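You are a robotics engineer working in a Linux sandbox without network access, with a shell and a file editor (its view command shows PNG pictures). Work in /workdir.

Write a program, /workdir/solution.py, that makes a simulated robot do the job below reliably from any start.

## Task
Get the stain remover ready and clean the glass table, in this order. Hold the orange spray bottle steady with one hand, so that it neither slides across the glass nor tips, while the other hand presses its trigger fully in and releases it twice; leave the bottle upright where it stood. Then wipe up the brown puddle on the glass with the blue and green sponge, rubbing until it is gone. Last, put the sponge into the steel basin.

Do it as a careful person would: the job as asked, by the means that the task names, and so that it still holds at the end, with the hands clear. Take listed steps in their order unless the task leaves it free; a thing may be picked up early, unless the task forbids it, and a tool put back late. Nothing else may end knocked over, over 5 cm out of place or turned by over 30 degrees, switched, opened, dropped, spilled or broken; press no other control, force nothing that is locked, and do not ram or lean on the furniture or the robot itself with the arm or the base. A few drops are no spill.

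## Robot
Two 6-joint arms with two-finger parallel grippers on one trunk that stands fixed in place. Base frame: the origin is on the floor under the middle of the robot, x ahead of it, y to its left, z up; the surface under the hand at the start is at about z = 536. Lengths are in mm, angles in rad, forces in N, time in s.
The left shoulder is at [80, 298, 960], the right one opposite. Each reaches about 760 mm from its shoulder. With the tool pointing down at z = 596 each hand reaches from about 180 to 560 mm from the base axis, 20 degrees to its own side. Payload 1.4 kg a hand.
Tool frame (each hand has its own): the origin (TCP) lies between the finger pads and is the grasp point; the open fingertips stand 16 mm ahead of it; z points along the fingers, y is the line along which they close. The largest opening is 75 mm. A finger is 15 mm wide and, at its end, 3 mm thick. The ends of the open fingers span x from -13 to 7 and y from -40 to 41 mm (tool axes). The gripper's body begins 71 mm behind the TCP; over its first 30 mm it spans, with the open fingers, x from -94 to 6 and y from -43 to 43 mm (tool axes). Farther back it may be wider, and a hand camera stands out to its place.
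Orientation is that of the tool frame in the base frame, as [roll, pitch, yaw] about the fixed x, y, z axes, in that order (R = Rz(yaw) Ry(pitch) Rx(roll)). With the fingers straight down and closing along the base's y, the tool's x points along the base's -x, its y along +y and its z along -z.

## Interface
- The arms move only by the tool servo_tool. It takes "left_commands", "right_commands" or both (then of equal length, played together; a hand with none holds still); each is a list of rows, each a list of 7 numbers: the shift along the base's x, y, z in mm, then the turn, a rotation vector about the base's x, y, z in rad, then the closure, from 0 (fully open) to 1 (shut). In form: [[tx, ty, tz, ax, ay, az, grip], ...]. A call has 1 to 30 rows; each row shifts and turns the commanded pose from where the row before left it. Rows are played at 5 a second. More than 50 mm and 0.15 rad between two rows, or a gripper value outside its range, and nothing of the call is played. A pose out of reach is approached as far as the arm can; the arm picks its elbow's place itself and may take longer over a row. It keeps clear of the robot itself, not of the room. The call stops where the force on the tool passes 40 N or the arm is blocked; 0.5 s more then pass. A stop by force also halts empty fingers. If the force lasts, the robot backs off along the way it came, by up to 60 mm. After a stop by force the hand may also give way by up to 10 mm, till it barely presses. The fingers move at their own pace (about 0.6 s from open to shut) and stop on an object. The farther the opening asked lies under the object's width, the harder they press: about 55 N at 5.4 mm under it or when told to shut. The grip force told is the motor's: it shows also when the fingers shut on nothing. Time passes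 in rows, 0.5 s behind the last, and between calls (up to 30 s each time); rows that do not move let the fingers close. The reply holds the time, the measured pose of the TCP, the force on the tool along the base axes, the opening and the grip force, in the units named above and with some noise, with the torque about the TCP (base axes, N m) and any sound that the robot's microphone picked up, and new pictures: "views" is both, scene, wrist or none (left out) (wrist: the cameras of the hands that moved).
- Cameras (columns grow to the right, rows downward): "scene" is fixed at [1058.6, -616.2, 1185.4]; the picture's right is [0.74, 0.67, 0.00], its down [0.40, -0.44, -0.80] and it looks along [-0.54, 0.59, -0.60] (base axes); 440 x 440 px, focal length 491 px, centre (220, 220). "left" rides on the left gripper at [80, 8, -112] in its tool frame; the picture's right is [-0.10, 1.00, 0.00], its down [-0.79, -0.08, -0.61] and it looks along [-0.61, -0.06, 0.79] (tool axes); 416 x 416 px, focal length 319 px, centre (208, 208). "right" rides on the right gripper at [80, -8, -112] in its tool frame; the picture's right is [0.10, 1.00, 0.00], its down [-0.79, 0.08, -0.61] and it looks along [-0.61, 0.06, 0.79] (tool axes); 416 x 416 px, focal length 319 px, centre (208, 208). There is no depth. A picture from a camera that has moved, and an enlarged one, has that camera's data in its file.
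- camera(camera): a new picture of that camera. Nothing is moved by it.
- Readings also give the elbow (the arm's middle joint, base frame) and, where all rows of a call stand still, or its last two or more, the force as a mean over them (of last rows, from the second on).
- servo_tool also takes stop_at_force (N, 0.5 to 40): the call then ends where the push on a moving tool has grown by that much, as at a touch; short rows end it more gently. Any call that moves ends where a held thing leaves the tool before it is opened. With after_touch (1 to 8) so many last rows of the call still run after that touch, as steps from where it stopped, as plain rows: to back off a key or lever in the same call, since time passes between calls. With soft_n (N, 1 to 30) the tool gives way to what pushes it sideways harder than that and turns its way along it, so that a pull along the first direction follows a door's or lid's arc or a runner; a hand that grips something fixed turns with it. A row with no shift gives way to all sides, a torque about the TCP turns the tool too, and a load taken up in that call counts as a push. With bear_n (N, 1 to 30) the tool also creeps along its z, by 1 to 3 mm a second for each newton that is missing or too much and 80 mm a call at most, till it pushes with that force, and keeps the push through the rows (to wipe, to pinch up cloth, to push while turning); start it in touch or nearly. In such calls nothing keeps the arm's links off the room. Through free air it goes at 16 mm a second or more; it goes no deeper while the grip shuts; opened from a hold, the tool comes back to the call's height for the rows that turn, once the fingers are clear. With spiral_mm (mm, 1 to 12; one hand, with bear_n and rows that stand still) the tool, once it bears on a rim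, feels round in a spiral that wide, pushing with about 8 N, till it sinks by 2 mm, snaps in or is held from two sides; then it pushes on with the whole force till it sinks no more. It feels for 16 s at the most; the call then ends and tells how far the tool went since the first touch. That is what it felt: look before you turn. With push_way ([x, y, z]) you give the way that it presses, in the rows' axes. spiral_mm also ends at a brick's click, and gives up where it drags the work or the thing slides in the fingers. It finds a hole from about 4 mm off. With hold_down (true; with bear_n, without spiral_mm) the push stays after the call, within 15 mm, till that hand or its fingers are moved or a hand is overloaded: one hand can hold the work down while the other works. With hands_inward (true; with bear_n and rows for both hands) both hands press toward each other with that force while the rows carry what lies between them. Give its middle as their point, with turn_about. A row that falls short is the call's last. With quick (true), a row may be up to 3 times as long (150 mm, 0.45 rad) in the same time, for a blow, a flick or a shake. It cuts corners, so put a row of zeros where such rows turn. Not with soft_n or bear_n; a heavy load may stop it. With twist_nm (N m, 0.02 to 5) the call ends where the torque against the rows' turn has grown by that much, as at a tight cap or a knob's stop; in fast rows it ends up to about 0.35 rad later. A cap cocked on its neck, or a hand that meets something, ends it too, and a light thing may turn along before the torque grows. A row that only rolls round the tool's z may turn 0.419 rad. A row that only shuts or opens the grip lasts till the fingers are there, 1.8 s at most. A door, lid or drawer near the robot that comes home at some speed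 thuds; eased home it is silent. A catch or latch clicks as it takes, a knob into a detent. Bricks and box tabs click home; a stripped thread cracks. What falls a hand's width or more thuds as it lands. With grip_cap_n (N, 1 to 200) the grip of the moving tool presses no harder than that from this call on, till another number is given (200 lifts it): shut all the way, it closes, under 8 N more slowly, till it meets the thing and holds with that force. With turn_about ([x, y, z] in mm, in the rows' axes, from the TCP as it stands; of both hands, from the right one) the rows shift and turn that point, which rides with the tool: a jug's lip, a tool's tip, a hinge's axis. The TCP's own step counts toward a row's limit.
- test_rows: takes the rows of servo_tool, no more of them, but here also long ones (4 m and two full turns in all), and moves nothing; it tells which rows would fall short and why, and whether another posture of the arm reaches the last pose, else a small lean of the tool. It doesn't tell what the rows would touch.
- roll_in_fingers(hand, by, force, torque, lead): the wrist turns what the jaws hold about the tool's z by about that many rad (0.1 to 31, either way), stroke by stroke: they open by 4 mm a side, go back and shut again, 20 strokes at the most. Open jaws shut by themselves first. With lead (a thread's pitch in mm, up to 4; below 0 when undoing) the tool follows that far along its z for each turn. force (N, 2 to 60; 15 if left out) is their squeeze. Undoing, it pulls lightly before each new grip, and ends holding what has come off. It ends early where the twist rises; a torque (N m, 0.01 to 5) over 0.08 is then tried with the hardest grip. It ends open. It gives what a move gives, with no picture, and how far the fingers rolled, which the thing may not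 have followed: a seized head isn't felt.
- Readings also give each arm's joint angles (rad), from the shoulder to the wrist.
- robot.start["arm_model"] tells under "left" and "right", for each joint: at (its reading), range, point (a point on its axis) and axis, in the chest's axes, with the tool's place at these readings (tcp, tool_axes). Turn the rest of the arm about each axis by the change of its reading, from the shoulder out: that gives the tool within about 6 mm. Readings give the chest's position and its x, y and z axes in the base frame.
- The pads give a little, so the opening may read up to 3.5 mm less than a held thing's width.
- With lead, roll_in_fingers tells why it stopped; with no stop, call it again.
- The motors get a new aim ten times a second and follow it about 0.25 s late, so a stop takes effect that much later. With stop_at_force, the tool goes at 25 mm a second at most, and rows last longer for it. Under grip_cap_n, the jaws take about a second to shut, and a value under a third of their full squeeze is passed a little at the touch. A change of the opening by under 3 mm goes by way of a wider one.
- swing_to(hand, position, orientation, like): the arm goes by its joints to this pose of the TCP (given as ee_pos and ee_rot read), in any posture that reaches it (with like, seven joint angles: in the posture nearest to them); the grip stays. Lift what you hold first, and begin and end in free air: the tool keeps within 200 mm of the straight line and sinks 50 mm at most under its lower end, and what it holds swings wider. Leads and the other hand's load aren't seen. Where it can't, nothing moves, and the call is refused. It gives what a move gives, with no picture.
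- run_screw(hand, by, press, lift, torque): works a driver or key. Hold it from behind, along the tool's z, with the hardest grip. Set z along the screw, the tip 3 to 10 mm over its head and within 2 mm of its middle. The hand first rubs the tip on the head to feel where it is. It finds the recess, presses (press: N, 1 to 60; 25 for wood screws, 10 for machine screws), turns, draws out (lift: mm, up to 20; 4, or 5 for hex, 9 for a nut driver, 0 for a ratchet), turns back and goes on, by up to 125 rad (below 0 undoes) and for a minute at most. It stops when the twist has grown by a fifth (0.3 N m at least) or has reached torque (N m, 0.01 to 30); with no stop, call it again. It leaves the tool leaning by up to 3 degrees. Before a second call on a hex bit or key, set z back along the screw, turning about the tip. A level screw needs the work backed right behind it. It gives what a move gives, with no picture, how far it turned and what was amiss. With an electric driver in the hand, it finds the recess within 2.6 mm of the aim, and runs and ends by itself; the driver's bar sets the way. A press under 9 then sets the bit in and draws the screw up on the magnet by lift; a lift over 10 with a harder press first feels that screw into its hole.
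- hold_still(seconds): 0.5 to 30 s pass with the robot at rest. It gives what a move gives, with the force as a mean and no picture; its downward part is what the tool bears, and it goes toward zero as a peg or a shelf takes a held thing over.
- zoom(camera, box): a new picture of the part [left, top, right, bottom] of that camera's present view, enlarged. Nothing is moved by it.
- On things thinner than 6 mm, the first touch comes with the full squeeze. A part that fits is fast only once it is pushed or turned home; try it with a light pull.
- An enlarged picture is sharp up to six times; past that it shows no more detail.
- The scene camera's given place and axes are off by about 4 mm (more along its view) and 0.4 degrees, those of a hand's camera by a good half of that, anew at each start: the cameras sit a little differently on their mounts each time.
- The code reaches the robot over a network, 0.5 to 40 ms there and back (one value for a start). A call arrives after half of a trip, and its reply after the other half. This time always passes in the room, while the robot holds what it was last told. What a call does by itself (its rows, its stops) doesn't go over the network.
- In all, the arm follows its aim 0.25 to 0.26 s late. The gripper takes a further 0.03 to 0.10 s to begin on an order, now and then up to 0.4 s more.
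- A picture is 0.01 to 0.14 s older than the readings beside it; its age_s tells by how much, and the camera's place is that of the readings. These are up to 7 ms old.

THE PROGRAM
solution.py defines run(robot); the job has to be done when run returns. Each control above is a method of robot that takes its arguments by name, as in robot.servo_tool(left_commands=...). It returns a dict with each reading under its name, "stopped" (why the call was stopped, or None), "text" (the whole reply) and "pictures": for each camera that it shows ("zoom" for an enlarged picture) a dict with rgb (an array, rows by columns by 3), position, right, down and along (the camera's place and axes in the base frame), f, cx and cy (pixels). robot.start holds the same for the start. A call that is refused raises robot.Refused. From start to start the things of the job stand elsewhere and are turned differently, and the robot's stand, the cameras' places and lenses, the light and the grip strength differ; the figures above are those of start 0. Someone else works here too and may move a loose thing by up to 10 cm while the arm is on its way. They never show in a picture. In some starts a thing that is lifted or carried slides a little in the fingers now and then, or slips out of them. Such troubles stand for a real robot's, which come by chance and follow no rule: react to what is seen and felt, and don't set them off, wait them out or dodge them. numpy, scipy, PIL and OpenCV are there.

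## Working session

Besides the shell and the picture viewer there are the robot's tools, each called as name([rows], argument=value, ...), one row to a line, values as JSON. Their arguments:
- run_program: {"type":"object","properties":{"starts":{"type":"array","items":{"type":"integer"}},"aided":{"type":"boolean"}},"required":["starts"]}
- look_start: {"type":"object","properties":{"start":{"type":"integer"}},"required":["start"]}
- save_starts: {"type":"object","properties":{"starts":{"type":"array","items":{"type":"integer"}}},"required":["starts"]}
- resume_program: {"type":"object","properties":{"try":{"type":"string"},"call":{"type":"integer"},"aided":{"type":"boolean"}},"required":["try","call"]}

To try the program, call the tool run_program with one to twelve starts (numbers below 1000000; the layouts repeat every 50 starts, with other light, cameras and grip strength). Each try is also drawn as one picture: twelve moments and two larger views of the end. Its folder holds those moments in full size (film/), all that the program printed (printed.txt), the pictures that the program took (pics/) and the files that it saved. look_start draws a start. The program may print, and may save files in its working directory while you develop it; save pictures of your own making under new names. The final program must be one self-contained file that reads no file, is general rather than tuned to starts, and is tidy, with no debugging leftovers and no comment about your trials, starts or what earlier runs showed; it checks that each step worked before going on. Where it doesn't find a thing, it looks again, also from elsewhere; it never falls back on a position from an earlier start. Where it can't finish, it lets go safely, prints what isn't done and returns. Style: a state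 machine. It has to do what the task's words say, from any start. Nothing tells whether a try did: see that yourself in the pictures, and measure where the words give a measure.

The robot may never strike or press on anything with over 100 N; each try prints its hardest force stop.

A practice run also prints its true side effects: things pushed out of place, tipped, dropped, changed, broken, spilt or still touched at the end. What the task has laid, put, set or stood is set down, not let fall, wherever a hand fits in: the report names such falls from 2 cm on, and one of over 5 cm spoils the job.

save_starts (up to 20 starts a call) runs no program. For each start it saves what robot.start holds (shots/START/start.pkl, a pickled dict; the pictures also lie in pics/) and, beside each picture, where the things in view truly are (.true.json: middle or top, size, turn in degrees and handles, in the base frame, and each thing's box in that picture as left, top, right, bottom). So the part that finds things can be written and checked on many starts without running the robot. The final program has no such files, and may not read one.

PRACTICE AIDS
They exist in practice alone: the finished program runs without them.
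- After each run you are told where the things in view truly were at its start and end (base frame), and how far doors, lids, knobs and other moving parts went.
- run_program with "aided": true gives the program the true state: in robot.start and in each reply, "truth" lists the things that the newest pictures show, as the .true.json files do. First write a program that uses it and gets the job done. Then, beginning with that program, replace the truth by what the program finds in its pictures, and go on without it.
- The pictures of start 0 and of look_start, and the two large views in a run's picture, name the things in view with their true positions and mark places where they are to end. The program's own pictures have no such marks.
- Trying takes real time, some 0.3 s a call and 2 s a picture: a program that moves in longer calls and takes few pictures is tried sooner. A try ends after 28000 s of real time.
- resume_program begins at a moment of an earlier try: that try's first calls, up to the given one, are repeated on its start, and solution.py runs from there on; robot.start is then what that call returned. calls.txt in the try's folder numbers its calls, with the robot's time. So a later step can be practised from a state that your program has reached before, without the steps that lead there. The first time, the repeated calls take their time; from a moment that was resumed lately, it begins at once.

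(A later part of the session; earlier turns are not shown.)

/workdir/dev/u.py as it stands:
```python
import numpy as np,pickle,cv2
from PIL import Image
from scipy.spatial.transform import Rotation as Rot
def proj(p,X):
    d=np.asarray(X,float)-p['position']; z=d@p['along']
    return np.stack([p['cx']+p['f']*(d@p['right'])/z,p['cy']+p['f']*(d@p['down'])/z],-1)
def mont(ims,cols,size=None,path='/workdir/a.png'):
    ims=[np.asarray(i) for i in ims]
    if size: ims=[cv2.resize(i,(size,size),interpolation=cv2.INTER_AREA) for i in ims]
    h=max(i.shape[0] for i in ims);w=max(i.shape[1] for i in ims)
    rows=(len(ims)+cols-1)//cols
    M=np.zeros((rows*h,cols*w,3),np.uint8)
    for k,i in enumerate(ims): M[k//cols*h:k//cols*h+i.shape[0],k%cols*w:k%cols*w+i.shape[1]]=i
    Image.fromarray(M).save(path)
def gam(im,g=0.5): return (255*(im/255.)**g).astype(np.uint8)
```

```bash
cd /workdir; cat src/20_arm.py; cat src/60_grasps.py | sed -n 1,90p
```

```text
# --------------------------------------------------------------------------- arm model

JOINTS = [0, 1, 3, 4, 5, 6]
OPEN = 75.0


def hand_balls(opening, side):
    """Balls (x, y, z, radius) that cover a hand, in its tool frame; the first four are the fingertips."""
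    finger = [(1, 2, 10, 7), (-4, 3, -4, 11), (-4, 6, -26, 12), (-26, 6, -28, 12),
              (-8, 14, -55, 17), (-42, 14, -56, 17), (-78, 14, -62, 17)]
    balls = [(x, s * (opening / 2 + y), z, r) for x, y, z, r in finger for s in (-1, 1)]
    balls += [(x, y, -82, 20) for x in (-12, -44, -76) for y in (-25, 25)]
    balls += [(-44, 0, -115, 32), (-82, 0, -104, 18), (-44, 0, -160, 35),
              (15, 0, -128, 10), (48, 4 * side, -127, 12), (85, 8 * side, -126, 19)]
    return np.array(balls, float)


class Arm:
    """Closed-form kinematics of one arm: base yaw, three pitch joints, wrist yaw and roll."""

    UPPER, FORE, FORE_BEND = 264.0, 252.2, np.arctan2(60, 245)
    SHOULDER, LINK, WRIST = 20.0, 74.0, np.array([-44.0, 0.0, -166.3])
    STEADY_SPAN = UPPER + FORE - 3
    STIFFNESS = np.array([80, 80, 80, 10, 10, 10]) * 1000.0
    HOUSING = np.array([(-70, 0, 0, 35), (-66, 0, -18, 33), (-35, 0, -4, 39), (0, 0, -36, 36)], float)

    def __init__(self, start, name):
        model = start["arm_model"][name]
        self.side = 1 if name == "left" else -1
        self.low, self.high = np.array(model["range"])[JOINTS].T
        self.root = np.array(start["chest position"]) + [*model["point"][0][:2], 0.0]

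    def solve(self, tool):
        """The joint angles for a tool pose, and the room (rad) left to the limits and to a stretched, unsteady arm."""
        x, z = tool[:3, 0], tool[:3, 2]
        wrist = apply(tool, self.WRIST) - self.root
        azimuth = np.arctan2(wrist[1], wrist[0])
        out = np.array([np.cos(azimuth), np.sin(azimuth), 0.0])
        pitch = np.arctan2(-z[2], z @ out)
        yaw = np.arcsin(np.clip(z[1] * out[0] - z[0] * out[1], -1, 1))
        reach = np.hypot(wrist[0], wrist[1]) - self.SHOULDER - self.LINK * np.cos(pitch)
        rise = wrist[2] + self.LINK * np.sin(pitch)
        span = np.hypot(reach, rise)
        a, b = self.UPPER, self.FORE
        shoulder = np.pi / 2 - np.arctan2(rise, reach) - np.arccos(
            np.clip((a * a + span * span - b * b) / (2 * a * span), -1, 1))
        elbow = self.FORE_BEND + np.arccos(np.clip((span * span - a * a - b * b) / (2 * a * b), -1, 1))
        under = -np.sin(pitch) * out - np.cos(pitch) * UP
        roll = np.arctan2(np.cross(under, x) @ z, under @ x)
        q = np.array([-self.side * azimuth, shoulder, elbow, pitch - shoulder - elbow + np.pi / 2,
                      np.pi / 2 + self.side * yaw, -self.side * roll])
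        room = min((q - self.low).min(), (self.high - q).min(), (self.STEADY_SPAN - span) / 100, 1.45 - abs(yaw))
        return q, room

    def nearest(self, tool):
        """The joint angles for a tool pose, which may lean a little at the edge of the reach; else None."""
        q, room = self.solve(tool)
        if room > 0.04:
            return q

        def misfit(trial):
            reached = self.tool(trial)
            return np.concatenate([reached[:3, 3] - tool[:3, 3], 40 * turn_between(reached, tool)])

        low, high = self.low + 0.04, self.high - 0.04
        low[2] = self.FORE_BEND + 0.3
        fit = least_squares(misfit, np.clip(q, low, high), bounds=(low, high))
        return fit.x if np.linalg.norm(fit.fun) < 10 else None

    def chain(self, q):
        """The tool pose, the pose of the wrist's housing, and shoulder, elbow, forearm corner and bend as points."""
        azimuth = -self.side * q[0]
        out = np.array([np.cos(azimuth), np.sin(azimuth), 0.0])
        left = np.array([-out[1], out[0], 0.0])

        def along(pitch):
            return np.cos(pitch) * out - np.sin(pitch) * UP

        fore = q[1] + q[2] - np.pi / 2
        pitch, yaw, roll = fore + q[3], self.side * (q[4] - np.pi / 2), -self.side * q[5]
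        shoulder = self.root + self.SHOULDER * out
        elbow = shoulder + self.UPPER * along(q[1] - np.pi / 2)
        bend = elbow + self.FORE * along(fore - self.FORE_BEND)
        wrist = bend + self.LINK * along(pitch)
        z, under = np.cos(yaw) * along(pitch) + np.sin(yaw) * left, along(pitch + np.pi / 2)
        axes = tool_axes(z, np.cos(roll) * under + np.sin(roll) * np.cross(z, under))
        housing, corner = pose(tool_axes(along(pitch), under), wrist), bend - 200 * along(fore)
        return pose(axes, wrist - axes @ self.WRIST), housing, (shoulder, elbow, corner, bend)

    def tool(self, q):
        return self.chain(q)[0]

    def slack(self, q):
        """How far (rad) friction lets each joint trail its aim; at the shoulder that grows with the reach."""
        reach = np.linalg.norm((apply(self.tool(q), self.WRIST) - self.root)[:2])
        return np.array([3.0, 3.6 + 0.0225 * reach, 6.5, 3.3, 3.0, 5.0]) / 1000

    def bearing(self, q, point, force):
        """The aims with which the soft joints, held at these angles, push straight down over the point."""
        local, step = apply(np.linalg.inv(self.tool(q)), point), 1e-4
        levers = np.array([apply(self.tool(q + step * joint), local)[2] - point[2] for joint in np.eye(6)]) / step
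        return np.clip(q - force * levers / self.STIFFNESS, self.low, self.high)

    def inward(self, place):
        """The level direction from this place toward the shoulder."""
        way = (self.root - place[:3, 3]) * [1, 1, 0]
        return way / np.linalg.norm(way)

    def balls(self, q, opening=OPEN, load=None):
        """Balls that cover the hand, what it holds (given in the tool frame) and the links."""
        tool, housing, (shoulder, elbow, corner, bend) = self.chain(q)
        hand = hand_balls(opening, self.side)
        if load is not None:
            hand = np.vstack([hand, load])
        links = [(*bend, 46), (*elbow, 52)]
        links += [(*(bend + s * (corner - bend)), 40) for s in (0.25, 0.5, 0.75, 1.0)]
        links += [(*(elbow + s * (shoulder - elbow)), 48) for s in (0.25, 0.5)]
        return np.vstack([placed(tool, hand), placed(housing, self.HOUSING), links])


def placed(transform, balls):
    return np.column_stack([apply(transform, balls[:, :3]), balls[:, 3]])


def gaps(balls, obstacles):
    """How far each obstacle ball is from the nearest of these balls."""
    return (cdist(balls[:, :3], obstacles[:, :3]) - balls[:, None, 3]).min(0) - obstacles[:, 3]


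def clearances(balls, obstacles):
    """The room to each obstacle ball, and then to the table, its sides and the robot's chest and column."""
    centres, radii = balls[:, :3], balls[:, 3]
    table = centres[:, 2] - TABLE_Z
    sides = 560 - np.abs(centres[:, 1])
    chest = np.linalg.norm(np.maximum(np.abs(centres - (20, 0, 838)) - (150, 430, 38), 0), axis=1)
    column = np.hypot(centres[:, 0], centres[:, 1]) - 85
    return np.concatenate([gaps(balls, obstacles), [(room - radii).min() for room in (table, sides, chest, column)]])


def unblocked(eye, points, balls):
    """Which points show from the eye past these balls."""
    rays, centres = points - eye, balls[:, :3] - eye
    outside = np.linalg.norm(centres, axis=1) > balls[:, 3] + 5
    shares = np.clip(rays @ centres.T / (rays ** 2).sum(1)[:, None], 0, 1)
    misses = np.linalg.norm(shares[..., None] * rays[:, None] - centres, axis=2)
    return ~((misses < balls[:, 3]) & outside).any(1)


def plan_routes(arm, begin, end, clearance, margin=25.0):
    """Routes from begin to end, each as joint angles in small steps, along which `clearance(q)` keeps the margin.

    An obstacle that is nearer than the margin to an end of the route may be that near close to this end.
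    """
    def leg(first, second):
        steps = int(np.abs(second - first).max() / 0.04) + 1
        return [first + (second - first) * k / steps for k in range(1, steps + 1)]

    ends = [(arm.tool(q), clearance(q)) for q in (begin, end)]

    def is_clear(q):
        tool = arm.tool(q)
        needed = np.min([room - 2 + 0.15 * distance(tool, at) for at, room in ends], axis=0)
        return (clearance(q) >= np.minimum(needed, margin)).all()

    def near(tool, height, inwards):
        for inward in inwards:
            q, room = arm.solve(shifted(tool, height * UP + inward * arm.inward(tool)))
            if room > 0.05:
                return [q]
        return []

    def over(*heights):
        return [q for (at, _), height in zip(ends, heights) if height for q in near(at, height, (0, 40, 80))]

    def grow(tree, target):
        """Extends the nearest branch toward the target as far as that is clear, and gives the branch."""
        branch = min(tree, key=lambda stops: np.linalg.norm(stops[-1] - target))
        steps = list(itertools.takewhile(is_clear, leg(branch[-1], target)))
        tree += [[*branch, q] for q in steps[::-4]]
        return [*branch, *steps[-1:]]

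    def shortened(stops):
        """The fewest of these stops, without the first and the last, that keep the route clear."""
        reach = next(k for k in range(len(stops) - 1, 0, -1) if k == 1 or all(map(is_clear, leg(stops[0], stops[k]))))
        return [] if reach == len(stops) - 1 else [stops[reach], *shortened(stops[reach:])]

    def detours():
        yield from (over(*heights) for heights in ((0, 0), (0, 60), (60, 0), (60, 60)))
        for inward, height, shares in itertools.product((50, -50, 100, -100, 150, 200, 250), (0, 50),
                                                        ([0.5], [0.25, 0.75], [0.1, 0.5, 0.9])):
            yield [q for s in shares for q in near(arm.tool(begin + s * (end - begin)), height, [inward])]
        yield from (over(*heights) for heights in ((0, 130), (130, 0), (130, 130), (220, 220), (300, 300)))
        chance, trees = np.random.default_rng(0), ([[begin]], [[end]])
        for attempt in range(1500):
            target = begin + chance.uniform(-0.1, 1.1) * (end - begin) + chance.normal(0, 0.2 + attempt % 500 / 1200, 6)
            if arm.solve(arm.tool(target))[1] > 0.1 and (np.clip(target, arm.low, arm.high) == target).all():
                first = grow(trees[attempt % 2], target)
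                second = grow(trees[1 - attempt % 2], first[-1])
                if np.allclose(first[-1], second[-1]):
                    yield shortened(second + first[-2::-1] if attempt % 2 else first + second[-2::-1])

    for stops in detours():
        path = [q for a, b in itertools.pairwise([begin, *stops, end]) for q in leg(a, b)]
        if all(map(is_clear, [*stops, *path[::2], *path[1::2]])):
            yield path
# --------------------------------------------------------------------------- grasps on the bottle

HEAD_WIDTH = 24.0
TRIGGER_PIVOT, TRIGGER_TURN = np.array([34.5, 0, 203]), np.radians(20)
TRIGGER_FACE = np.array([(12.1 - drop / 6.5, y, -28.5 - drop) for drop in (0, 6.5, 13, 19.5) for y in (-6, 0, 6)])
HOLD_STANDOFF, PINCH_STANDOFF = 50.0, 45.0
HOLD_LEEWAY, PINCH_LEEWAY = (4.0, 2.0, 4.0), (2.6, 2.6, 2.6)
LEAST_MARGIN, AMPLE_MARGIN = 2.0, 7.5


@dataclass
class Grasp:
    """A tool pose in a thing's own frame, and how good it is (higher is better)."""

    tool: np.ndarray
    merit: float


@dataclass
class Pinch(Grasp):
    """A grasp round trigger and neck: its way toward the trigger, and its widths before and after the press."""

    across: np.ndarray
    released: float
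    pressed: float


def head_holds():
    """Holds across the spray head, from above, behind or the front. From right above, the head hides the bottle."""
    for degrees, flip, ahead in itertools.product(range(-90, 91, 10), (1, -1), (-22, -14, -6, 5, 17, 28, 37)):
        if flip * degrees <= 10:
            pitch = np.radians(degrees)
            z = np.sin(pitch) * X - np.cos(pitch) * UP
            x = flip * (np.cos(pitch) * X + np.sin(pitch) * UP)
            spot = np.array([ahead, 0, 209 + ahead / 8]) - 5 * z
            hidden = -70 < (spot + 80 * x - 140 * z)[0] < 65
            merit = -abs(flip * degrees + 15) / 50 - abs(ahead + degrees / 10) / 15 - 3 * hidden
            yield Grasp(pose(tool_axes(z, x), spot), merit)


def pad_margin(points):
    """How far these points (tool frame) lie inside the part of a finger's face that grips well."""
    x, z = points[..., 0], points[..., 2]
    return np.minimum(np.minimum(16 - z, 7 - x), (x + 5 + 0.7 * (16 - z)) / 1.3)


@functools.cache
def finger_face():
    """Points (tool frame) on the face and along the outer edges of the finger on the +y side, when it is shut."""
    def inner(z):
        return np.interp(z, (-40, -20, 16), (3, 2, 0))

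    def outer(z):
        return np.interp(z, (-40, -20, 16), (17, 8, 3))

    face = [(x, inner(z), z) for z in range(16, -57, -6) for x in (*range(7, z - 21, -8), z - 21)]
    return np.array(face + [(x, outer(z), z) for z in range(16, -39, -6) for x in (7, z - 21)])


@functools.cache
def bottle_walls():
    """The planes that bound shoulder, nozzle, head and tail, which a pinch must not touch."""
    body, nozzle, head, tail = (BOTTLE.solids[k] for k in (0, 4, -2, -1))
    return [np.unique(ConvexHull(solid).equations.round(2), axis=0)
            for solid in (body[body[:, 2] > 100], nozzle, head, tail)]


def pinch_axes(camera, slope, swing, roll):
    """The axes of a hand that comes from the bottle's left, and the way from its rear finger to its front one."""
    turned = Rotation.from_euler("yxz", [-roll, slope, -swing], degrees=True).as_matrix()
    return turned @ tool_axes(-Y, camera * UP), turned @ X


@functools.cache
def seat_pinch(camera, slope, swing, roll):
    """Where fingers that lie so cover trigger and neck and have the most room to the rest; None if there is little."""
    axes, across = pinch_axes(camera, slope, swing, roll)
    spots = np.array([height * UP - depth * axes[:, 2] for height in range(141, 169, 2) for depth in range(-10, 13, 2)])
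    back = -across * (1, 1, 0) / np.hypot(*across[:2])
    neck = np.array([back * (16.4 if z > 161 else 13.5) + z * UP for z in range(142, 180, 4)])

    def touch(points, way, middle=slice(None)):
        margins = pad_margin((points - spots[:, None]) @ axes)
        covered = margins >= np.minimum(-3, margins.max(1, keepdims=True))
        return margins[:, middle].max(1), np.where(covered, (points - spots[:, None]) @ way, -np.inf).max(1)

    def room(middle, opening):
        points = middle + np.vstack([finger_face() * (1, s, 1) + s * opening / 2 * Y for s in (-1, 1)]) @ axes.T
        return min((points @ wall[:, :3].T + wall[:, 3]).max(1).min() for wall in bottle_walls())
```

```bash
cd /workdir; grep -n "robot's body" runs/0[6-8]*/log.txt | awk -F: '{print $1}' | uniq -c; ls runs/080_start902 | head -30; cat dev/log.py; cat dev/common.py
```

```text
      6 runs/068_start409/log.txt
      6 runs/069_start411/log.txt
      6 runs/070_start524/log.txt
      6 runs/070_start525/log.txt
      6 runs/075_start524/log.txt
     14 runs/080_start902/log.txt
      6 runs/080_start909/log.txt
calls.txt
film
film.png
log.txt
moves.txt
pics
printed.txt
see_019.pkl
see_024.pkl
see_031.pkl
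see_056.pkl
see_061.pkl
see_064.pkl
see_066.pkl
see_069.pkl
see_074.pkl
see_078.pkl
see_082.pkl
see_086.pkl
see_088.pkl
see_092.pkl
see_100.pkl
see_104.pkl
see_111.pkl
see_118.pkl
see_148.pkl
see_153.pkl
see_177.pkl
see_180.pkl
see_182.pkl


# ---- DEV LOGGING
import time as _t
np.set_printoptions(suppress=True,precision=1,linewidth=220)
_T={};_N=[0];_TRACK=[False];_print=print;_LOG=[]
def print(*a,**k):
    with open('log.txt','a') as f: _print(*a,file=f)
    if not str(a[0]).startswith((' ','[')): _print(*a)
def _truth():
    T=_T;o={}
    if 'small spray bottle' in T:
        b=T['small spray bottle'];B=standing(*b['centre'][:2],np.radians(b['yaw']+180));o['bottle']=shifted(B,-8.3*B[:3,0])
    if 'sponge' in T:
        k=np.array(T['sponge']['corners']);e=max((k[1]-k[0],k[2]-k[1]),key=lambda e:np.linalg.norm(e[:2]));o['sponge']=raised(standing(*T['sponge']['centre'][:2],np.arctan2(e[1],e[0])),T['sponge']['centre'][2]-552)
    if 'steel basin' in T: o['basin']=standing(*T['steel basin']['centre'][:2],0)
    return o
_call=Rig.call
def call(self,control,**a):
    _N[0]+=1
    before={h.name:h.reported for h in self.hands}
    try: r=_call(self,control,**a)
    except Setback as e: print('   ! refused',_N[0],str(e)[:200]);raise
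    if control=='swing_to':
        h=getattr(self,a['hand']);d=distance(before[h.name],h.reported)
        with open('moves.txt','a') as f: _print(_N[0],'SWING',h.name,'cmd was off',(h.command-before[h.name])[:3,3],'moved',round(d,1),'F',r[h.name+'_contact_force'],h.opening,h.squeeze,file=f)
        if d>4: print('   ! swing moved',_N[0],round(d,1))
    for t in r.get('truth') or []: _T[t['name']]=t
    if r.get('stopped'): print('   ! call',_N[0],r['stopped'][:150])
    for l in r['text'].split('\n'):
        if 'short' in l or (a.get('bear_n') and not re.match(r'(left|right)_|chest|time|\w+ joints',l)): print('   ! text',_N[0],control,l[:220])
    if _TRACK[0] and control=='servo_tool' and self.robot.start.get('truth'):
        h=self.left if 'left_commands' in a else self.right
        if _TRACK[0](h):
            for t in self.robot.camera(camera=h.name).get('truth') or []: _T[t['name']]=t
            b=_T['small spray bottle'];n=h.name
            print(f"       ~{_N[0]} {n} rows{len(a[n+'_commands'])} B{b['centre']} {b['yaw']} {b['tilt']} trig{_T.get('small spray bottle trigger',{}).get('now')} open{h.opening} {h.squeeze} L{r['left_ee_pos']} {r['left_contact_force']} R{r['right_ee_pos']} {r['right_contact_force']}")
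    if control=='servo_tool':
        for n in('left','right'):
            if n+'_commands' in a:
                rows=np.array(a[n+'_commands'])
                with open('moves.txt','a') as f: _print(_N[0],n,len(rows),'sum',rows[:,:3].sum(0),np.degrees(rows[:,3:6].sum(0)),'from',getattr(self,n).command[:3,3],'pos',r[n+'_ee_pos'],'rot',r[n+'_ee_rot'],'q',r[n+'_joint angles'],'F',r[n+'_contact_force'],r[n+'_opening'],r[n+'_grip_force'],r['stopped'] or '',file=f)
        if r.get('stopped') and 'left the tool' not in r['stopped']: self.robot.camera(camera='scene')
    if r.get('sound'): print('   ! sound',_N[0],r['sound'])
    return r
Rig.call=call
def _wrap(name):
    f=getattr(Job,name)
    def g(self,*a,**k):
        print(f"[{_N[0]}] t={self.rig.reading['time']:.0f} {name}",flush=True)
        try: return f(self,*a,**k)
        finally:
            T=_truth();row=''
            for n in('bottle','basin','sponge'):
                th=getattr(self.scout,n)
                if th and n in T and name in('survey','release','hand_over','stow','verify','take_hold'): row+=f" {n} {th.place[:2,3]} err{(th.place-T[n])[:2,3]} {np.degrees((heading(th.place)-heading(T[n])+th.shape.period/2)%th.shape.period-th.shape.period/2):.0f}d"
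            b=_T.get('small spray bottle')
            if b and name in('survey','take_hold','reach_trigger','pump','release','wipe','verify'): row+=f" B{b['centre']} {b['yaw']} {b['tilt']}"
            if name=='take_hold' and self.holder: row+=f" holder {self.holder.name} {self.holder.opening} {self.holder.squeeze}"
            if name in('find_puddle','inspect') and self.stains is not None: row+=f" stains {len(self.stains)*4} {self.stains.mean(0) if len(self.stains) else ''}"
            if name in('pick','wipe') and self.carrier: row+=f" {self.carrier.name} {self.carrier.opening} {self.carrier.squeeze} shift{self.carrier.shift} twist{np.degrees(Rotation.from_matrix(self.carrier.twist).as_rotvec())}"
            if row: print('  ',row)
    setattr(Job,name,g)
for n in 'survey aim take_hold reach_trigger pump release find_puddle pick wipe hand_over inspect stow verify'.split(): _wrap(n)
import pickle as _pk
_fit=fit_shape;_F=[];_R=[]
def fit_shape(*a,**k):
    r=_fit(*a,**k)
    if a[0].girths: _F.append((r,a[0],a[1]))
    return r
_rec=Hand.recognise
def recognise(self,shape,guess,view=None,roughly=True):
    _F.clear()
    try: return _rec(self,shape,guess,view,roughly)
    finally:
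        if _F:
            (p,f),sh,v=max(_F,key=lambda r:r[0][1]);T=_truth().get('bottle' if shape is BOTTLE else 'sponge')
            print(f"     [{_N[0]}] see {self.name} {shape.tint} {[round(r[0][1],2) for r in _F]} c{cover(sh,v,p):.2f} d{apply(p,sh.middle)-apply(guess,sh.middle)} r{np.degrees(turn_between(guess,p))} rel{(np.linalg.inv(p)@self.tool)[:3,3]} sh{self.shift} tw{np.degrees(Rotation.from_matrix(self.twist).as_rotvec())}")
            _pk.dump(dict(colour=v.colour.astype(np.uint8),seen=v.seen>0,place=v.place,focal=v.focal,centre=v.centre,guess=guess,fit=p,score=f,tint=shape.tint,roughly=roughly,tool=self.tool,reported=self.reported,q=self.q,truth=T,hand=self.name),open(f'see_{_N[0]:03d}.pkl','wb'))
Hand.recognise=recognise
_fot=fit_on_table
def fit_on_table(shape,view,spot):
    r=_fot(shape,view,spot);print(f"     [{_N[0]}] fit {shape.tint} {shape.size[2]:.0f} {'scene' if view.fixed else 'hand'} {r[0].place[:2,3]} {r[1]:.2f}");return r
_fr=find_rim
def find_rim(view):
    r=_fr(view);print(f"     [{_N[0]}] rim {r[0].place[:2,3]} {r[1]:.2f}");return r
_wt=Job.work_trigger
def work_trigger(self,*w):
    _wt(self,*w)
    if self.rig.robot.start.get('truth') and not _TRACK[0]: self.rig.call('camera',camera='scene')
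    print('     trigger',self.presser.opening,self.presser.squeeze,round(self.pinch.released,1),round(self.pinch.pressed,1),_T.get('small spray bottle trigger',{}).get('now'),_T.get('small spray bottle',{}).get('centre'))
Job.work_trigger=work_trigger
_lo=Scout.look_over
def look_over(self,p):
    print('     lookout for',len(p),'points');return _lo(self,p)
Scout.look_over=look_over
_sj=Hand.set_jaws
def set_jaws(self,o,force=None):
    tr=getattr(self,'_rel',None)
    _sj(self,o,force)
Hand.set_jaws=set_jaws
_sd=Job.set_down
def set_down(self,hand,tool):
    g=hand.load.grasp;P=tool@np.linalg.inv(g)
    if self.rig.robot.start.get('truth'):
        self.rig.call('camera',camera=hand.name);print('     held sponge: believed',apply(hand.tool@np.linalg.inv(g),(0,0,16)),'true',_T['sponge']['centre'])
    print('     set down at',apply(P,(0,0,16)),'tip',round(np.degrees(np.arccos(min(1,P[2,2])))),'gap',round(gaps(hand.arm.balls(hand.arm.solve(tool)[0]),self.scout.basin.balls).min()))
    _sd(self,hand,tool)
Job.set_down=set_down
_pw=Job.plan_wipe
def _plan_wipe(self,hand,load,points):
    r=_pw(self,hand,load,points)
    if hand.load and r: print('     wipe plan',len(points),'covered',round(r[1].mean(),3),'rows',len(r[0]))
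    return r
Job.plan_wipe=_plan_wipe

def _desc(p):
    a=p.across*(1,-np.sign(p.tool[1,2]),1);z=p.tool[:3,2]*(1,-np.sign(p.tool[1,2]),1)
    M=np.column_stack([a,-z,np.cross(a,-z)]);r,sl,sw=Rotation.from_matrix(M).as_euler('yxz',degrees=True);r,sw=-r,-sw
    m=-45/(p.merit+abs(r)/12+(sw/15)**2+abs(sl)/30)
    return f"({np.sign(p.tool[2,0]):+.0f},{sl:3.0f},{sw:3.0f},{r:3.0f}) m{m:4.1f}"
_hi=Job.home_in
def home_in(self,hand,thing,grasp,*a,**k):
    T=thing.place@grasp.tool
    print('     home',hand.name,grasp.tool[:3,3],'z',grasp.tool[:3,2].round(2).tolist(),_desc(grasp) if isinstance(grasp,Pinch) else '',f"room{hand.room(T):.2f} gap{gaps(hand.arm.balls(hand.arm.solve(T)[0]),self.rig.other(hand).balls()).min():.0f}")
    seen=_hi(self,hand,thing,grasp,*a,**k)
    print('     miss',apply(np.linalg.inv(seen@grasp.tool),hand.tool[:3,3]),np.degrees(turn_between(seen@grasp.tool,hand.tool)))
    return seen
Job.home_in=home_in
_fo=Hand.follow
def follow(self,path,closures=None,touching=False,**k):
    if not(self.load and touching and len(path)>12 and self.rig.robot.start.get('truth') and _WIPETRACK): return _fo(self,path,closures,touching,**k)
    for i in range(0,len(path),4):
        _fo(self,path[i:i+4],None,True,**k);self.rig.look(_truth()['bottle'][:3,3]+140*UP,170)
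        P=self.tool@np.linalg.inv(self.load.grasp);T=_truth();b=_T['small spray bottle']
        sb=Thing(self.load.shape,T['sponge']);d=cdist(apply(T['sponge'],np.vstack([ring(10,47,31.7,8,64)])),apply(T['bottle'],ring(10,40.8,25.9,2.6,64))).min()
        e=T['sponge'][:3,3]-P[:3,3]
        print(f"       wipe err base{e} own{P[:3,:3].T@e} yaw{np.degrees((heading(T['sponge'])-heading(P)+np.pi/2)%np.pi-np.pi/2):.0f} dist {d:.0f} [{_N[0]}] handgap {(g:=gaps(placed(T['bottle'],BOTTLE.balls),np.delete(self.balls(),range(26,26+len(self.load.balls)),0)+[*e,0])).min():.0f}#{g.argmin()} B{b['centre']} {b['yaw']} F{self.rig.reading[self.name+'_contact_force']}")
Hand.follow=follow
_WIPETRACK=False
from lib import *
from u import *
import pickle,json,time
np.set_printoptions(suppress=True,precision=0,linewidth=200)
class Rb: pass
def fakezoom(p,pt,half):
    v=View(p);c=v.project(pt);r=half*v.focal/v.depth(pt);k=220/r
    M=np.array([[k,0,220-k*(c[0]-.5)-.5],[0,k,220-k*(c[1]-.5)-.5]]);q=dict(p);q['rgb']=cv2.warpAffine(p['rgb'],M,(440,440),flags=cv2.INTER_CUBIC)
    q['f']=p['f']*k;q['cx']=220+k*(p['cx']-c[0]);q['cy']=220+k*(p['cy']-c[1]);return q
def truth_things(T):
    T={t['name']:t for t in T};o={}
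    if 'small spray bottle' in T:
        b=T['small spray bottle'];B=standing(*b['centre'][:2],np.radians(b['yaw']+180));o['bottle']=Thing(BOTTLE,shifted(B,-8.3*B[:3,0]))
    if 'sponge' in T:
        k=np.array(T['sponge']['corners']);e=max((k[1]-k[0],k[2]-k[1]),key=lambda e:np.linalg.norm(e[:2]));o['sponge']=Thing(SPONGES[0],standing(*T['sponge']['centre'][:2],np.arctan2(e[1],e[0])))
    if 'steel basin' in T: o['basin']=Thing(BASIN,standing(*T['steel basin']['centre'][:2],0))
    return o
def load(i):
    s=pickle.load(open(f'/workdir/shots/{i}/start.pkl','rb'));rb=Rb();rb.start=s;rig=Rig(rb)
    T=[]
    for c in('left','right','scene'): T+=json.load(open(f'/workdir/shots/{i}/pics/000_{c}.true.json'))['things']
    return rig,truth_things(T)
def pic(path):
    j=json.load(open(path[:-4]+'.json'));j['rgb']=np.array(Image.open(path).convert('RGB'));return j
def draw(rgb,v,shape,places):
    im=gam(np.asarray(rgb),.75).copy()
    for P,c in zip(places,((0,255,255),(255,0,255),(255,255,0))):
        for u in v.project(apply(P,outline(shape,v,P,3)[0])): cv2.circle(im,tuple(np.floor(u).astype(int).tolist()),0,c,-1)
    return im
```

```bash
cd /workdir; for r in 068_start409 069_start411 070_start524 070_start525 075_start524 080_start909; do echo == $r; grep -n -B4 -A2 "robot's body" runs/$r/log.txt | grep -v "fit \|rim " | cut -c1-250 | head -12; done; grep -n "^31[3-8] " runs/080_start902/moves.txt; grep -n "^\(189\|19[0-9]\) " runs/080_start902/calls.txt | cut -c1-300 | head
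```

```text
== 068_start409
37-[68] t=72 release
38-     [75] see right orange [0.87, 0.89] c0.83 d[ 0.2 -1.4 -1.1] r[-0.9  0.3  0.3] rel[ 51.4  -1.  247.2] sh[-12.1   3.8   8.1] tw[ 0.8 -3.2  0.1]
39-[80] t=91 find_puddle
40-     lookout for 4032 points
41:   ! text 83 test_rows left hand would fall short: row 17, 18, 19, 20 (row 17: the arm would meet the robot's body; short by 7.0 mm and 0.017 rad; no clear posture reaches the last pose from here; it does with the tool turned by [0.087, 0.244,
42:   ! text 84 test_rows left hand would fall short: row 19, 20, 21, 22, 23, 24, 25, 26, 27 (row 19: the arm would meet the robot's body; short by 7.0 mm and 0.035 rad; no clear posture reaches the last pose from here; it does with the tool turn
43:   ! text 85 test_rows left hand would fall short: row 13, 14, 15 (row 13: the arm would meet the robot's body; short by 6.0 mm and 0.017 rad; no clear posture reaches the last pose from here; it does with the tool turned by [0.087, 0.244, -0.
44:   ! text 86 test_rows left hand would fall short: row 13, 14, 15, 16, 17 (row 13: the arm would meet the robot's body; short by 10.0 mm and 0.035 rad; no clear posture reaches the last pose from here; it does with the tool turned by [0.087, 0
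45:   ! text 87 test_rows left hand would fall short: row 14, 15, 16, 17, 18, 19, 20, 21, 22 (row 14: the arm would meet the robot's body; short by 6.0 mm and 0.017 rad; no clear posture reaches the last pose from here; it does with the tool turn
46:   ! text 88 test_rows left hand would fall short: row 15, 16, 17, 18, 19, 20 (row 15: the arm would meet the robot's body; short by 6.0 mm and 0.017 rad; no clear posture reaches the last pose from here; it does with the tool turned by [0.087
47-     [91] see left orange [0.82, 0.82] c0.72 d[  5.4   3.4 -14.1] r[ 1.3 -1.3 -0.1] rel[ 135.5 -247.7  320.3] sh[ 10.6   9.  -20.5] tw[ 4.2  3.3 -0. ]
48-    stains 7064 [371.2 117.3 536. ]
== 069_start411
62-[120] t=201 inspect
63-     lookout for 723 points
64:   ! text 122 test_rows left hand would fall short: row 19 (row 19: the arm would meet the robot's body; short by 8.0 mm and 0.017 rad; no clear posture reaches the last pose from here; it does with the tool turned by [-0.227, 0.087, -0.07] rad
65:   ! text 123 test_rows left hand would fall short: row 17, 18, 19, 20, 21, 22, 23, 24 (row 17: the arm would meet the robot's body; short by 7.0 mm and 0.0 rad; no clear posture reaches the last pose from here; it does with the tool turned by 
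66:   ! text 124 test_rows left hand would fall short: row 15 (row 15: the arm would meet the robot's body; short by 12.0 mm and 0.035 rad; no clear posture reaches the last pose from here; it does with the tool turned by [-0.227, 0.087, -0.07] ra
67:   ! text 125 test_rows left hand would fall short: row 14, 15, 16, 17 (row 14: the arm would meet the robot's body; short by 14.0 mm and 0.0 rad; no clear posture reaches the last pose from here; it does with the tool turned by [-0.227, 0.087,
68:   ! text 126 test_rows left hand would fall short: row 16, 17, 18, 19, 20, 21, 22 (row 16: the arm would meet the robot's body; short by 3.0 mm and 0.017 rad; no clear posture reaches the last pose from here; it does with the tool turned by [-
69:   ! text 127 test_rows left hand would fall short: row 16, 17, 18, 19 (row 16: the arm would meet the robot's body; short by 7.0 mm and 0.035 rad; no clear posture reaches the last pose from here; it does with the tool turned by [-0.227, 0.087
70-     [130] see left orange [0.86, 0.86] c0.82 d[ 8.2 -2.4  1.6] r[ 0.3 -2.1 -0.1] rel[ 183.9 -137.5  301.5] sh[ 4.5  7.7 -2. ] tw[-0.1 -1.3  3.2]
71-    stains 0 
== 070_start524
18-     miss [ 1.4  0.2 -0.3] [-0.   0.  -0.2]
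19-    holder right 23.8 48.1
20-[35] t=45 reach_trigger
21-     [36] see left orange [0.77, 0.77] c0.65 d[ 0.7 -0.2 -0.4] r[-0.1  0.1  0.7] rel[ 48.6  37.5 112. ] sh[ 21.5  25.  -11.6] tw[0.8 2.6 3.1]
22:   ! text 38 test_rows left hand would fall short: row 11, 12, 13, 14, 15, 16 (row 11: the arm would meet the robot's body; short by 4.0 mm and 0.017 rad; no clear posture reaches the last pose from here; it does with the tool turned by [0.017
23:   ! text 39 test_rows left hand would fall short: row 11, 12, 13, 14, 15, 16 (row 11: the arm would meet the robot's body; short by 4.0 mm and 0.017 rad; no clear posture reaches the last pose from here; it does with the tool turned by [0.017
24:   ! text 40 test_rows left hand would fall short: row 10, 11, 12, 13 (row 10: the arm would meet the robot's body; short by 4.0 mm and 0.017 rad; no clear posture reaches the last pose from here; it does with the tool turned by [0.017, 0.14, 
25:   ! text 41 test_rows left hand would fall short: row 11, 12, 13, 14, 15, 16 (row 11: the arm would meet the robot's body; short by 4.0 mm and 0.017 rad; no clear posture reaches the last pose from here; it does with the tool turned by [0.017
26:   ! text 42 test_rows left hand would fall short: row 10, 11, 12, 13 (row 10: the arm would meet the robot's body; short by 4.0 mm and 0.017 rad; no clear posture reaches the last pose from here; it does with the tool turned by [0.017, 0.14, 
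27:   ! text 43 test_rows left hand would fall short: row 10, 11, 12, 13 (row 10: the arm would meet the robot's body; short by 4.0 mm and 0.017 rad; no clear posture reaches the last pose from here; it does with the tool turned by [0.017, 0.14, 
28-Setback while reaching for the trigger: the left arm has no free route
== 070_start525
5-     lookout for 87 points
6:   ! text 9 test_rows right hand would fall short: row 16 (row 16: the arm would meet the robot's body; short by 7.0 mm and 0.017 rad; no clear posture reaches the last pose from here; it does with the tool turned by [-0.244, -0.087, -0.07] r
7:   ! text 10 test_rows right hand would fall short: row 13, 14, 15, 16, 17 (row 13: the arm would meet the robot's body; short by 6.0 mm and 0.017 rad; no clear posture reaches the last pose from here; it does with the tool turned by [-0.244, 
8:   ! text 11 test_rows right hand would fall short: row 16 (row 16: the arm would meet the robot's body; short by 7.0 mm and 0.017 rad; no clear posture reaches the last pose from here; it does with the tool turned by [-0.244, -0.087, -0.07] r
9:   ! text 12 test_rows right hand would fall short: row 13, 14, 15, 16, 17 (row 13: the arm would meet the robot's body; short by 6.0 mm and 0.017 rad; no clear posture reaches the last pose from here; it does with the tool turned by [-0.244, 
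10:   ! text 13 test_rows right hand would fall short: row 16, 17 (row 16: the arm would meet the robot's body; short by 11.0 mm and 0.017 rad; no clear posture reaches the last pose from here; it does with the tool turned by [-0.244, -0.087, -0.
11:   ! text 14 test_rows right hand would fall short: row 14, 15, 16, 17, 18 (row 14: the arm would meet the robot's body; short by 12.0 mm and 0.017 rad; no clear posture reaches the last pose from here; it does with the tool turned by [-0.244,
12-     [17] see right orange [0.84, 0.84] c0.67 d[-22.1   9.6 -16. ] r[2.9 2.7 0.1] rel[  28.8 -525.4  317.8] sh[0. 0. 0.] tw[0. 0. 0.]
== 075_start524
20-     miss [ 1.8 -1.1 -3.2] [ 0.4 -0.1 -0.4]
21-    holder right 23.8 48.1
22-[42] t=52 reach_trigger
23-     [43] see left orange [0.79, 0.79] c0.69 d[ 0.  -0.9  0.7] r[-0.   0.7  1.8] rel[ 47.1  37.9 112.5] sh[ 19.2  22.5 -10.7] tw[0.8 3.1 4.3]
24:   ! text 45 test_rows left hand would fall short: row 11, 12 (row 11: the arm would meet the robot's body; short by 4.0 mm and 0.017 rad; no clear posture reaches the last pose from here; it does with the tool turned by [0.017, 0.157, -0.209]
25:   ! text 46 test_rows left hand would fall short: row 11, 12 (row 11: the arm would meet the robot's body; short by 4.0 mm and 0.017 rad; no clear posture reaches the last pose from here; it does with the tool turned by [0.017, 0.157, -0.209]
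26:   ! text 47 test_rows left hand would fall short: row 11, 12 (row 11: the arm would meet the robot's body; short by 4.0 mm and 0.017 rad; no clear posture reaches the last pose from here; it does with the tool turned by [0.017, 0.157, -0.209]
27:   ! text 48 test_rows left hand would fall short: row 11, 12 (row 11: the arm would meet the robot's body; short by 4.0 mm and 0.017 rad; no clear posture reaches the last pose from here; it does with the tool turned by [0.017, 0.157, -0.209]
28:   ! text 49 test_rows left hand would fall short: row 11, 12 (row 11: the arm would meet the robot's body; short by 4.0 mm and 0.017 rad; no clear posture reaches the last pose from here; it does with the tool turned by [0.017, 0.157, -0.209]
29:   ! text 50 test_rows left hand would fall short: row 11, 12 (row 11: the arm would meet the robot's body; short by 4.0 mm and 0.017 rad; no clear posture reaches the last pose from here; it does with the tool turned by [0.017, 0.157, -0.209]
30-Setback while reaching for the trigger: the left arm has no free route
== 080_start909
145-    bottle [603.9  45.7] err[ 1.1 -2. ] -1d basin [ 470. -304.] err[ 3. -2.] 0d sponge [356.4 -20.3] err[ 2.4 -3.3] 1d
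146-[267] t=290 inspect
147-     lookout for 2938 points
148:   ! text 269 test_rows left hand would fall short: row 19, 20, 21 (row 19: the arm would meet the robot's body; short by 7.0 mm and 0.017 rad; no clear posture reaches the last pose from here; it does with the tool turned by [-0.227, 0.07, -0.
149:   ! text 270 test_rows left hand would fall short: row 17, 18, 19, 20, 21, 22, 23, 24, 25, 26 (row 17: the arm would meet the robot's body; short by 7.0 mm and 0.035 rad; no clear posture reaches the last pose from here; it does with the tool 
150:   ! text 271 test_rows left hand would fall short: row 15, 16 (row 15: the arm would meet the robot's body; short by 15.0 mm and 0.035 rad; no clear posture reaches the last pose from here; it does with the tool turned by [-0.227, 0.07, -0.087
151:   ! text 272 test_rows left hand would fall short: row 14, 15, 16, 17, 18 (row 14: the arm would meet the robot's body; short by 15.0 mm and 0.052 rad; no clear posture reaches the last pose from here; it does with the tool turned by [-0.227, 
152:   ! text 273 test_rows left hand would fall short: row 15, 16, 17, 18, 19, 20, 21, 22, 23, 24 (row 15: the arm would meet the robot's body; short by 6.0 mm and 0.017 rad; no clear posture reaches the last pose from here; it does with the tool 
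153:   ! text 274 test_rows left hand would fall short: row 15, 16, 17, 18, 19, 20 (row 15: the arm would meet the robot's body; short by 7.0 mm and 0.017 rad; no clear posture reaches the last pose from here; it does with the tool turned by [-0.22
154-     [277] see left orange [0.78, 0.78] c0.66 d[  2.9 -11.1   4.6] r[-0.8 -0.   0.3] rel[ 135.1 -256.   295.8] sh[6.8 3.7 1. ] tw[ 2.1  3.2 -0.5]
155-    stains 0 
123:313 left 16 sum [-250.5   -6.7   -4.8] [ -0.5   0.2 -16.9] from [450.5 392.9 607.2] pos [203.1, 388.4, 604.1] rot [-3.121, -0.019, -2.126] q [-0.668, 1.044, 0.0, 2.485, -0.377, 1.545, 0.347] F [2.2, -0.5, -1.0] 37.4 9.6 
124:314 left 4 sum [  5.5   3.6 -38.4] [ 0.4 -0.8  0.3] from [199.6 385.9 602.7] pos [205.9, 390.3, 565.9] rot [-3.111, -0.003, -2.126] q [-0.67, 1.216, 0.0, 2.395, -0.476, 1.541, 0.346] F [0.9, 0.1, 3.5] 37.4 9.0 
125:315 left 5 sum [ -0.7  -0.4 -18. ] [ 0.   0.2 -0.3] from [205.5 389.9 564.1] pos [206.9, 390.9, 554.1] rot [-3.111, -0.005, -2.126] q [-0.67, 1.265, 0.0, 2.354, -0.483, 1.541, 0.346] F [-0.1, 0.9, 12.7] 37.8 11.8 
126:316 left 30 sum [17.4 27.7 14.3] [ 0.4 -0.5  0. ] from [204.8 389.5 546.1] pos [200.2, 395.2, 553.8] rot [-3.046, -0.012, -2.12] q [-0.757, 1.279, 0.0, 2.37, -0.52, 1.475, 0.264] F [4.8, -2.0, 9.7] 37.7 10.3 
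127:317 left 30 sum [ 3.  25.9 -2.7] [-0.  0.  0.] from [181.6 399.6 550. ] pos [200.1, 395.2, 553.8] rot [-3.046, -0.012, -2.12] q [-0.757, 1.279, 0.0, 2.37, -0.52, 1.475, 0.264] F [5.2, -1.3, 9.2] 37.7 10.2 
189:189 165.0 s zoom
190:190 165.4 s zoom
191:191 165.7 s test_rows
192:192 165.8 s test_rows
193:193 165.8 s test_rows
194:194 165.9 s test_rows
195:195 165.9 s test_rows
196:196 166.0 s test_rows
197:197 166.0 s camera
198:198 166.0 s zoom
```

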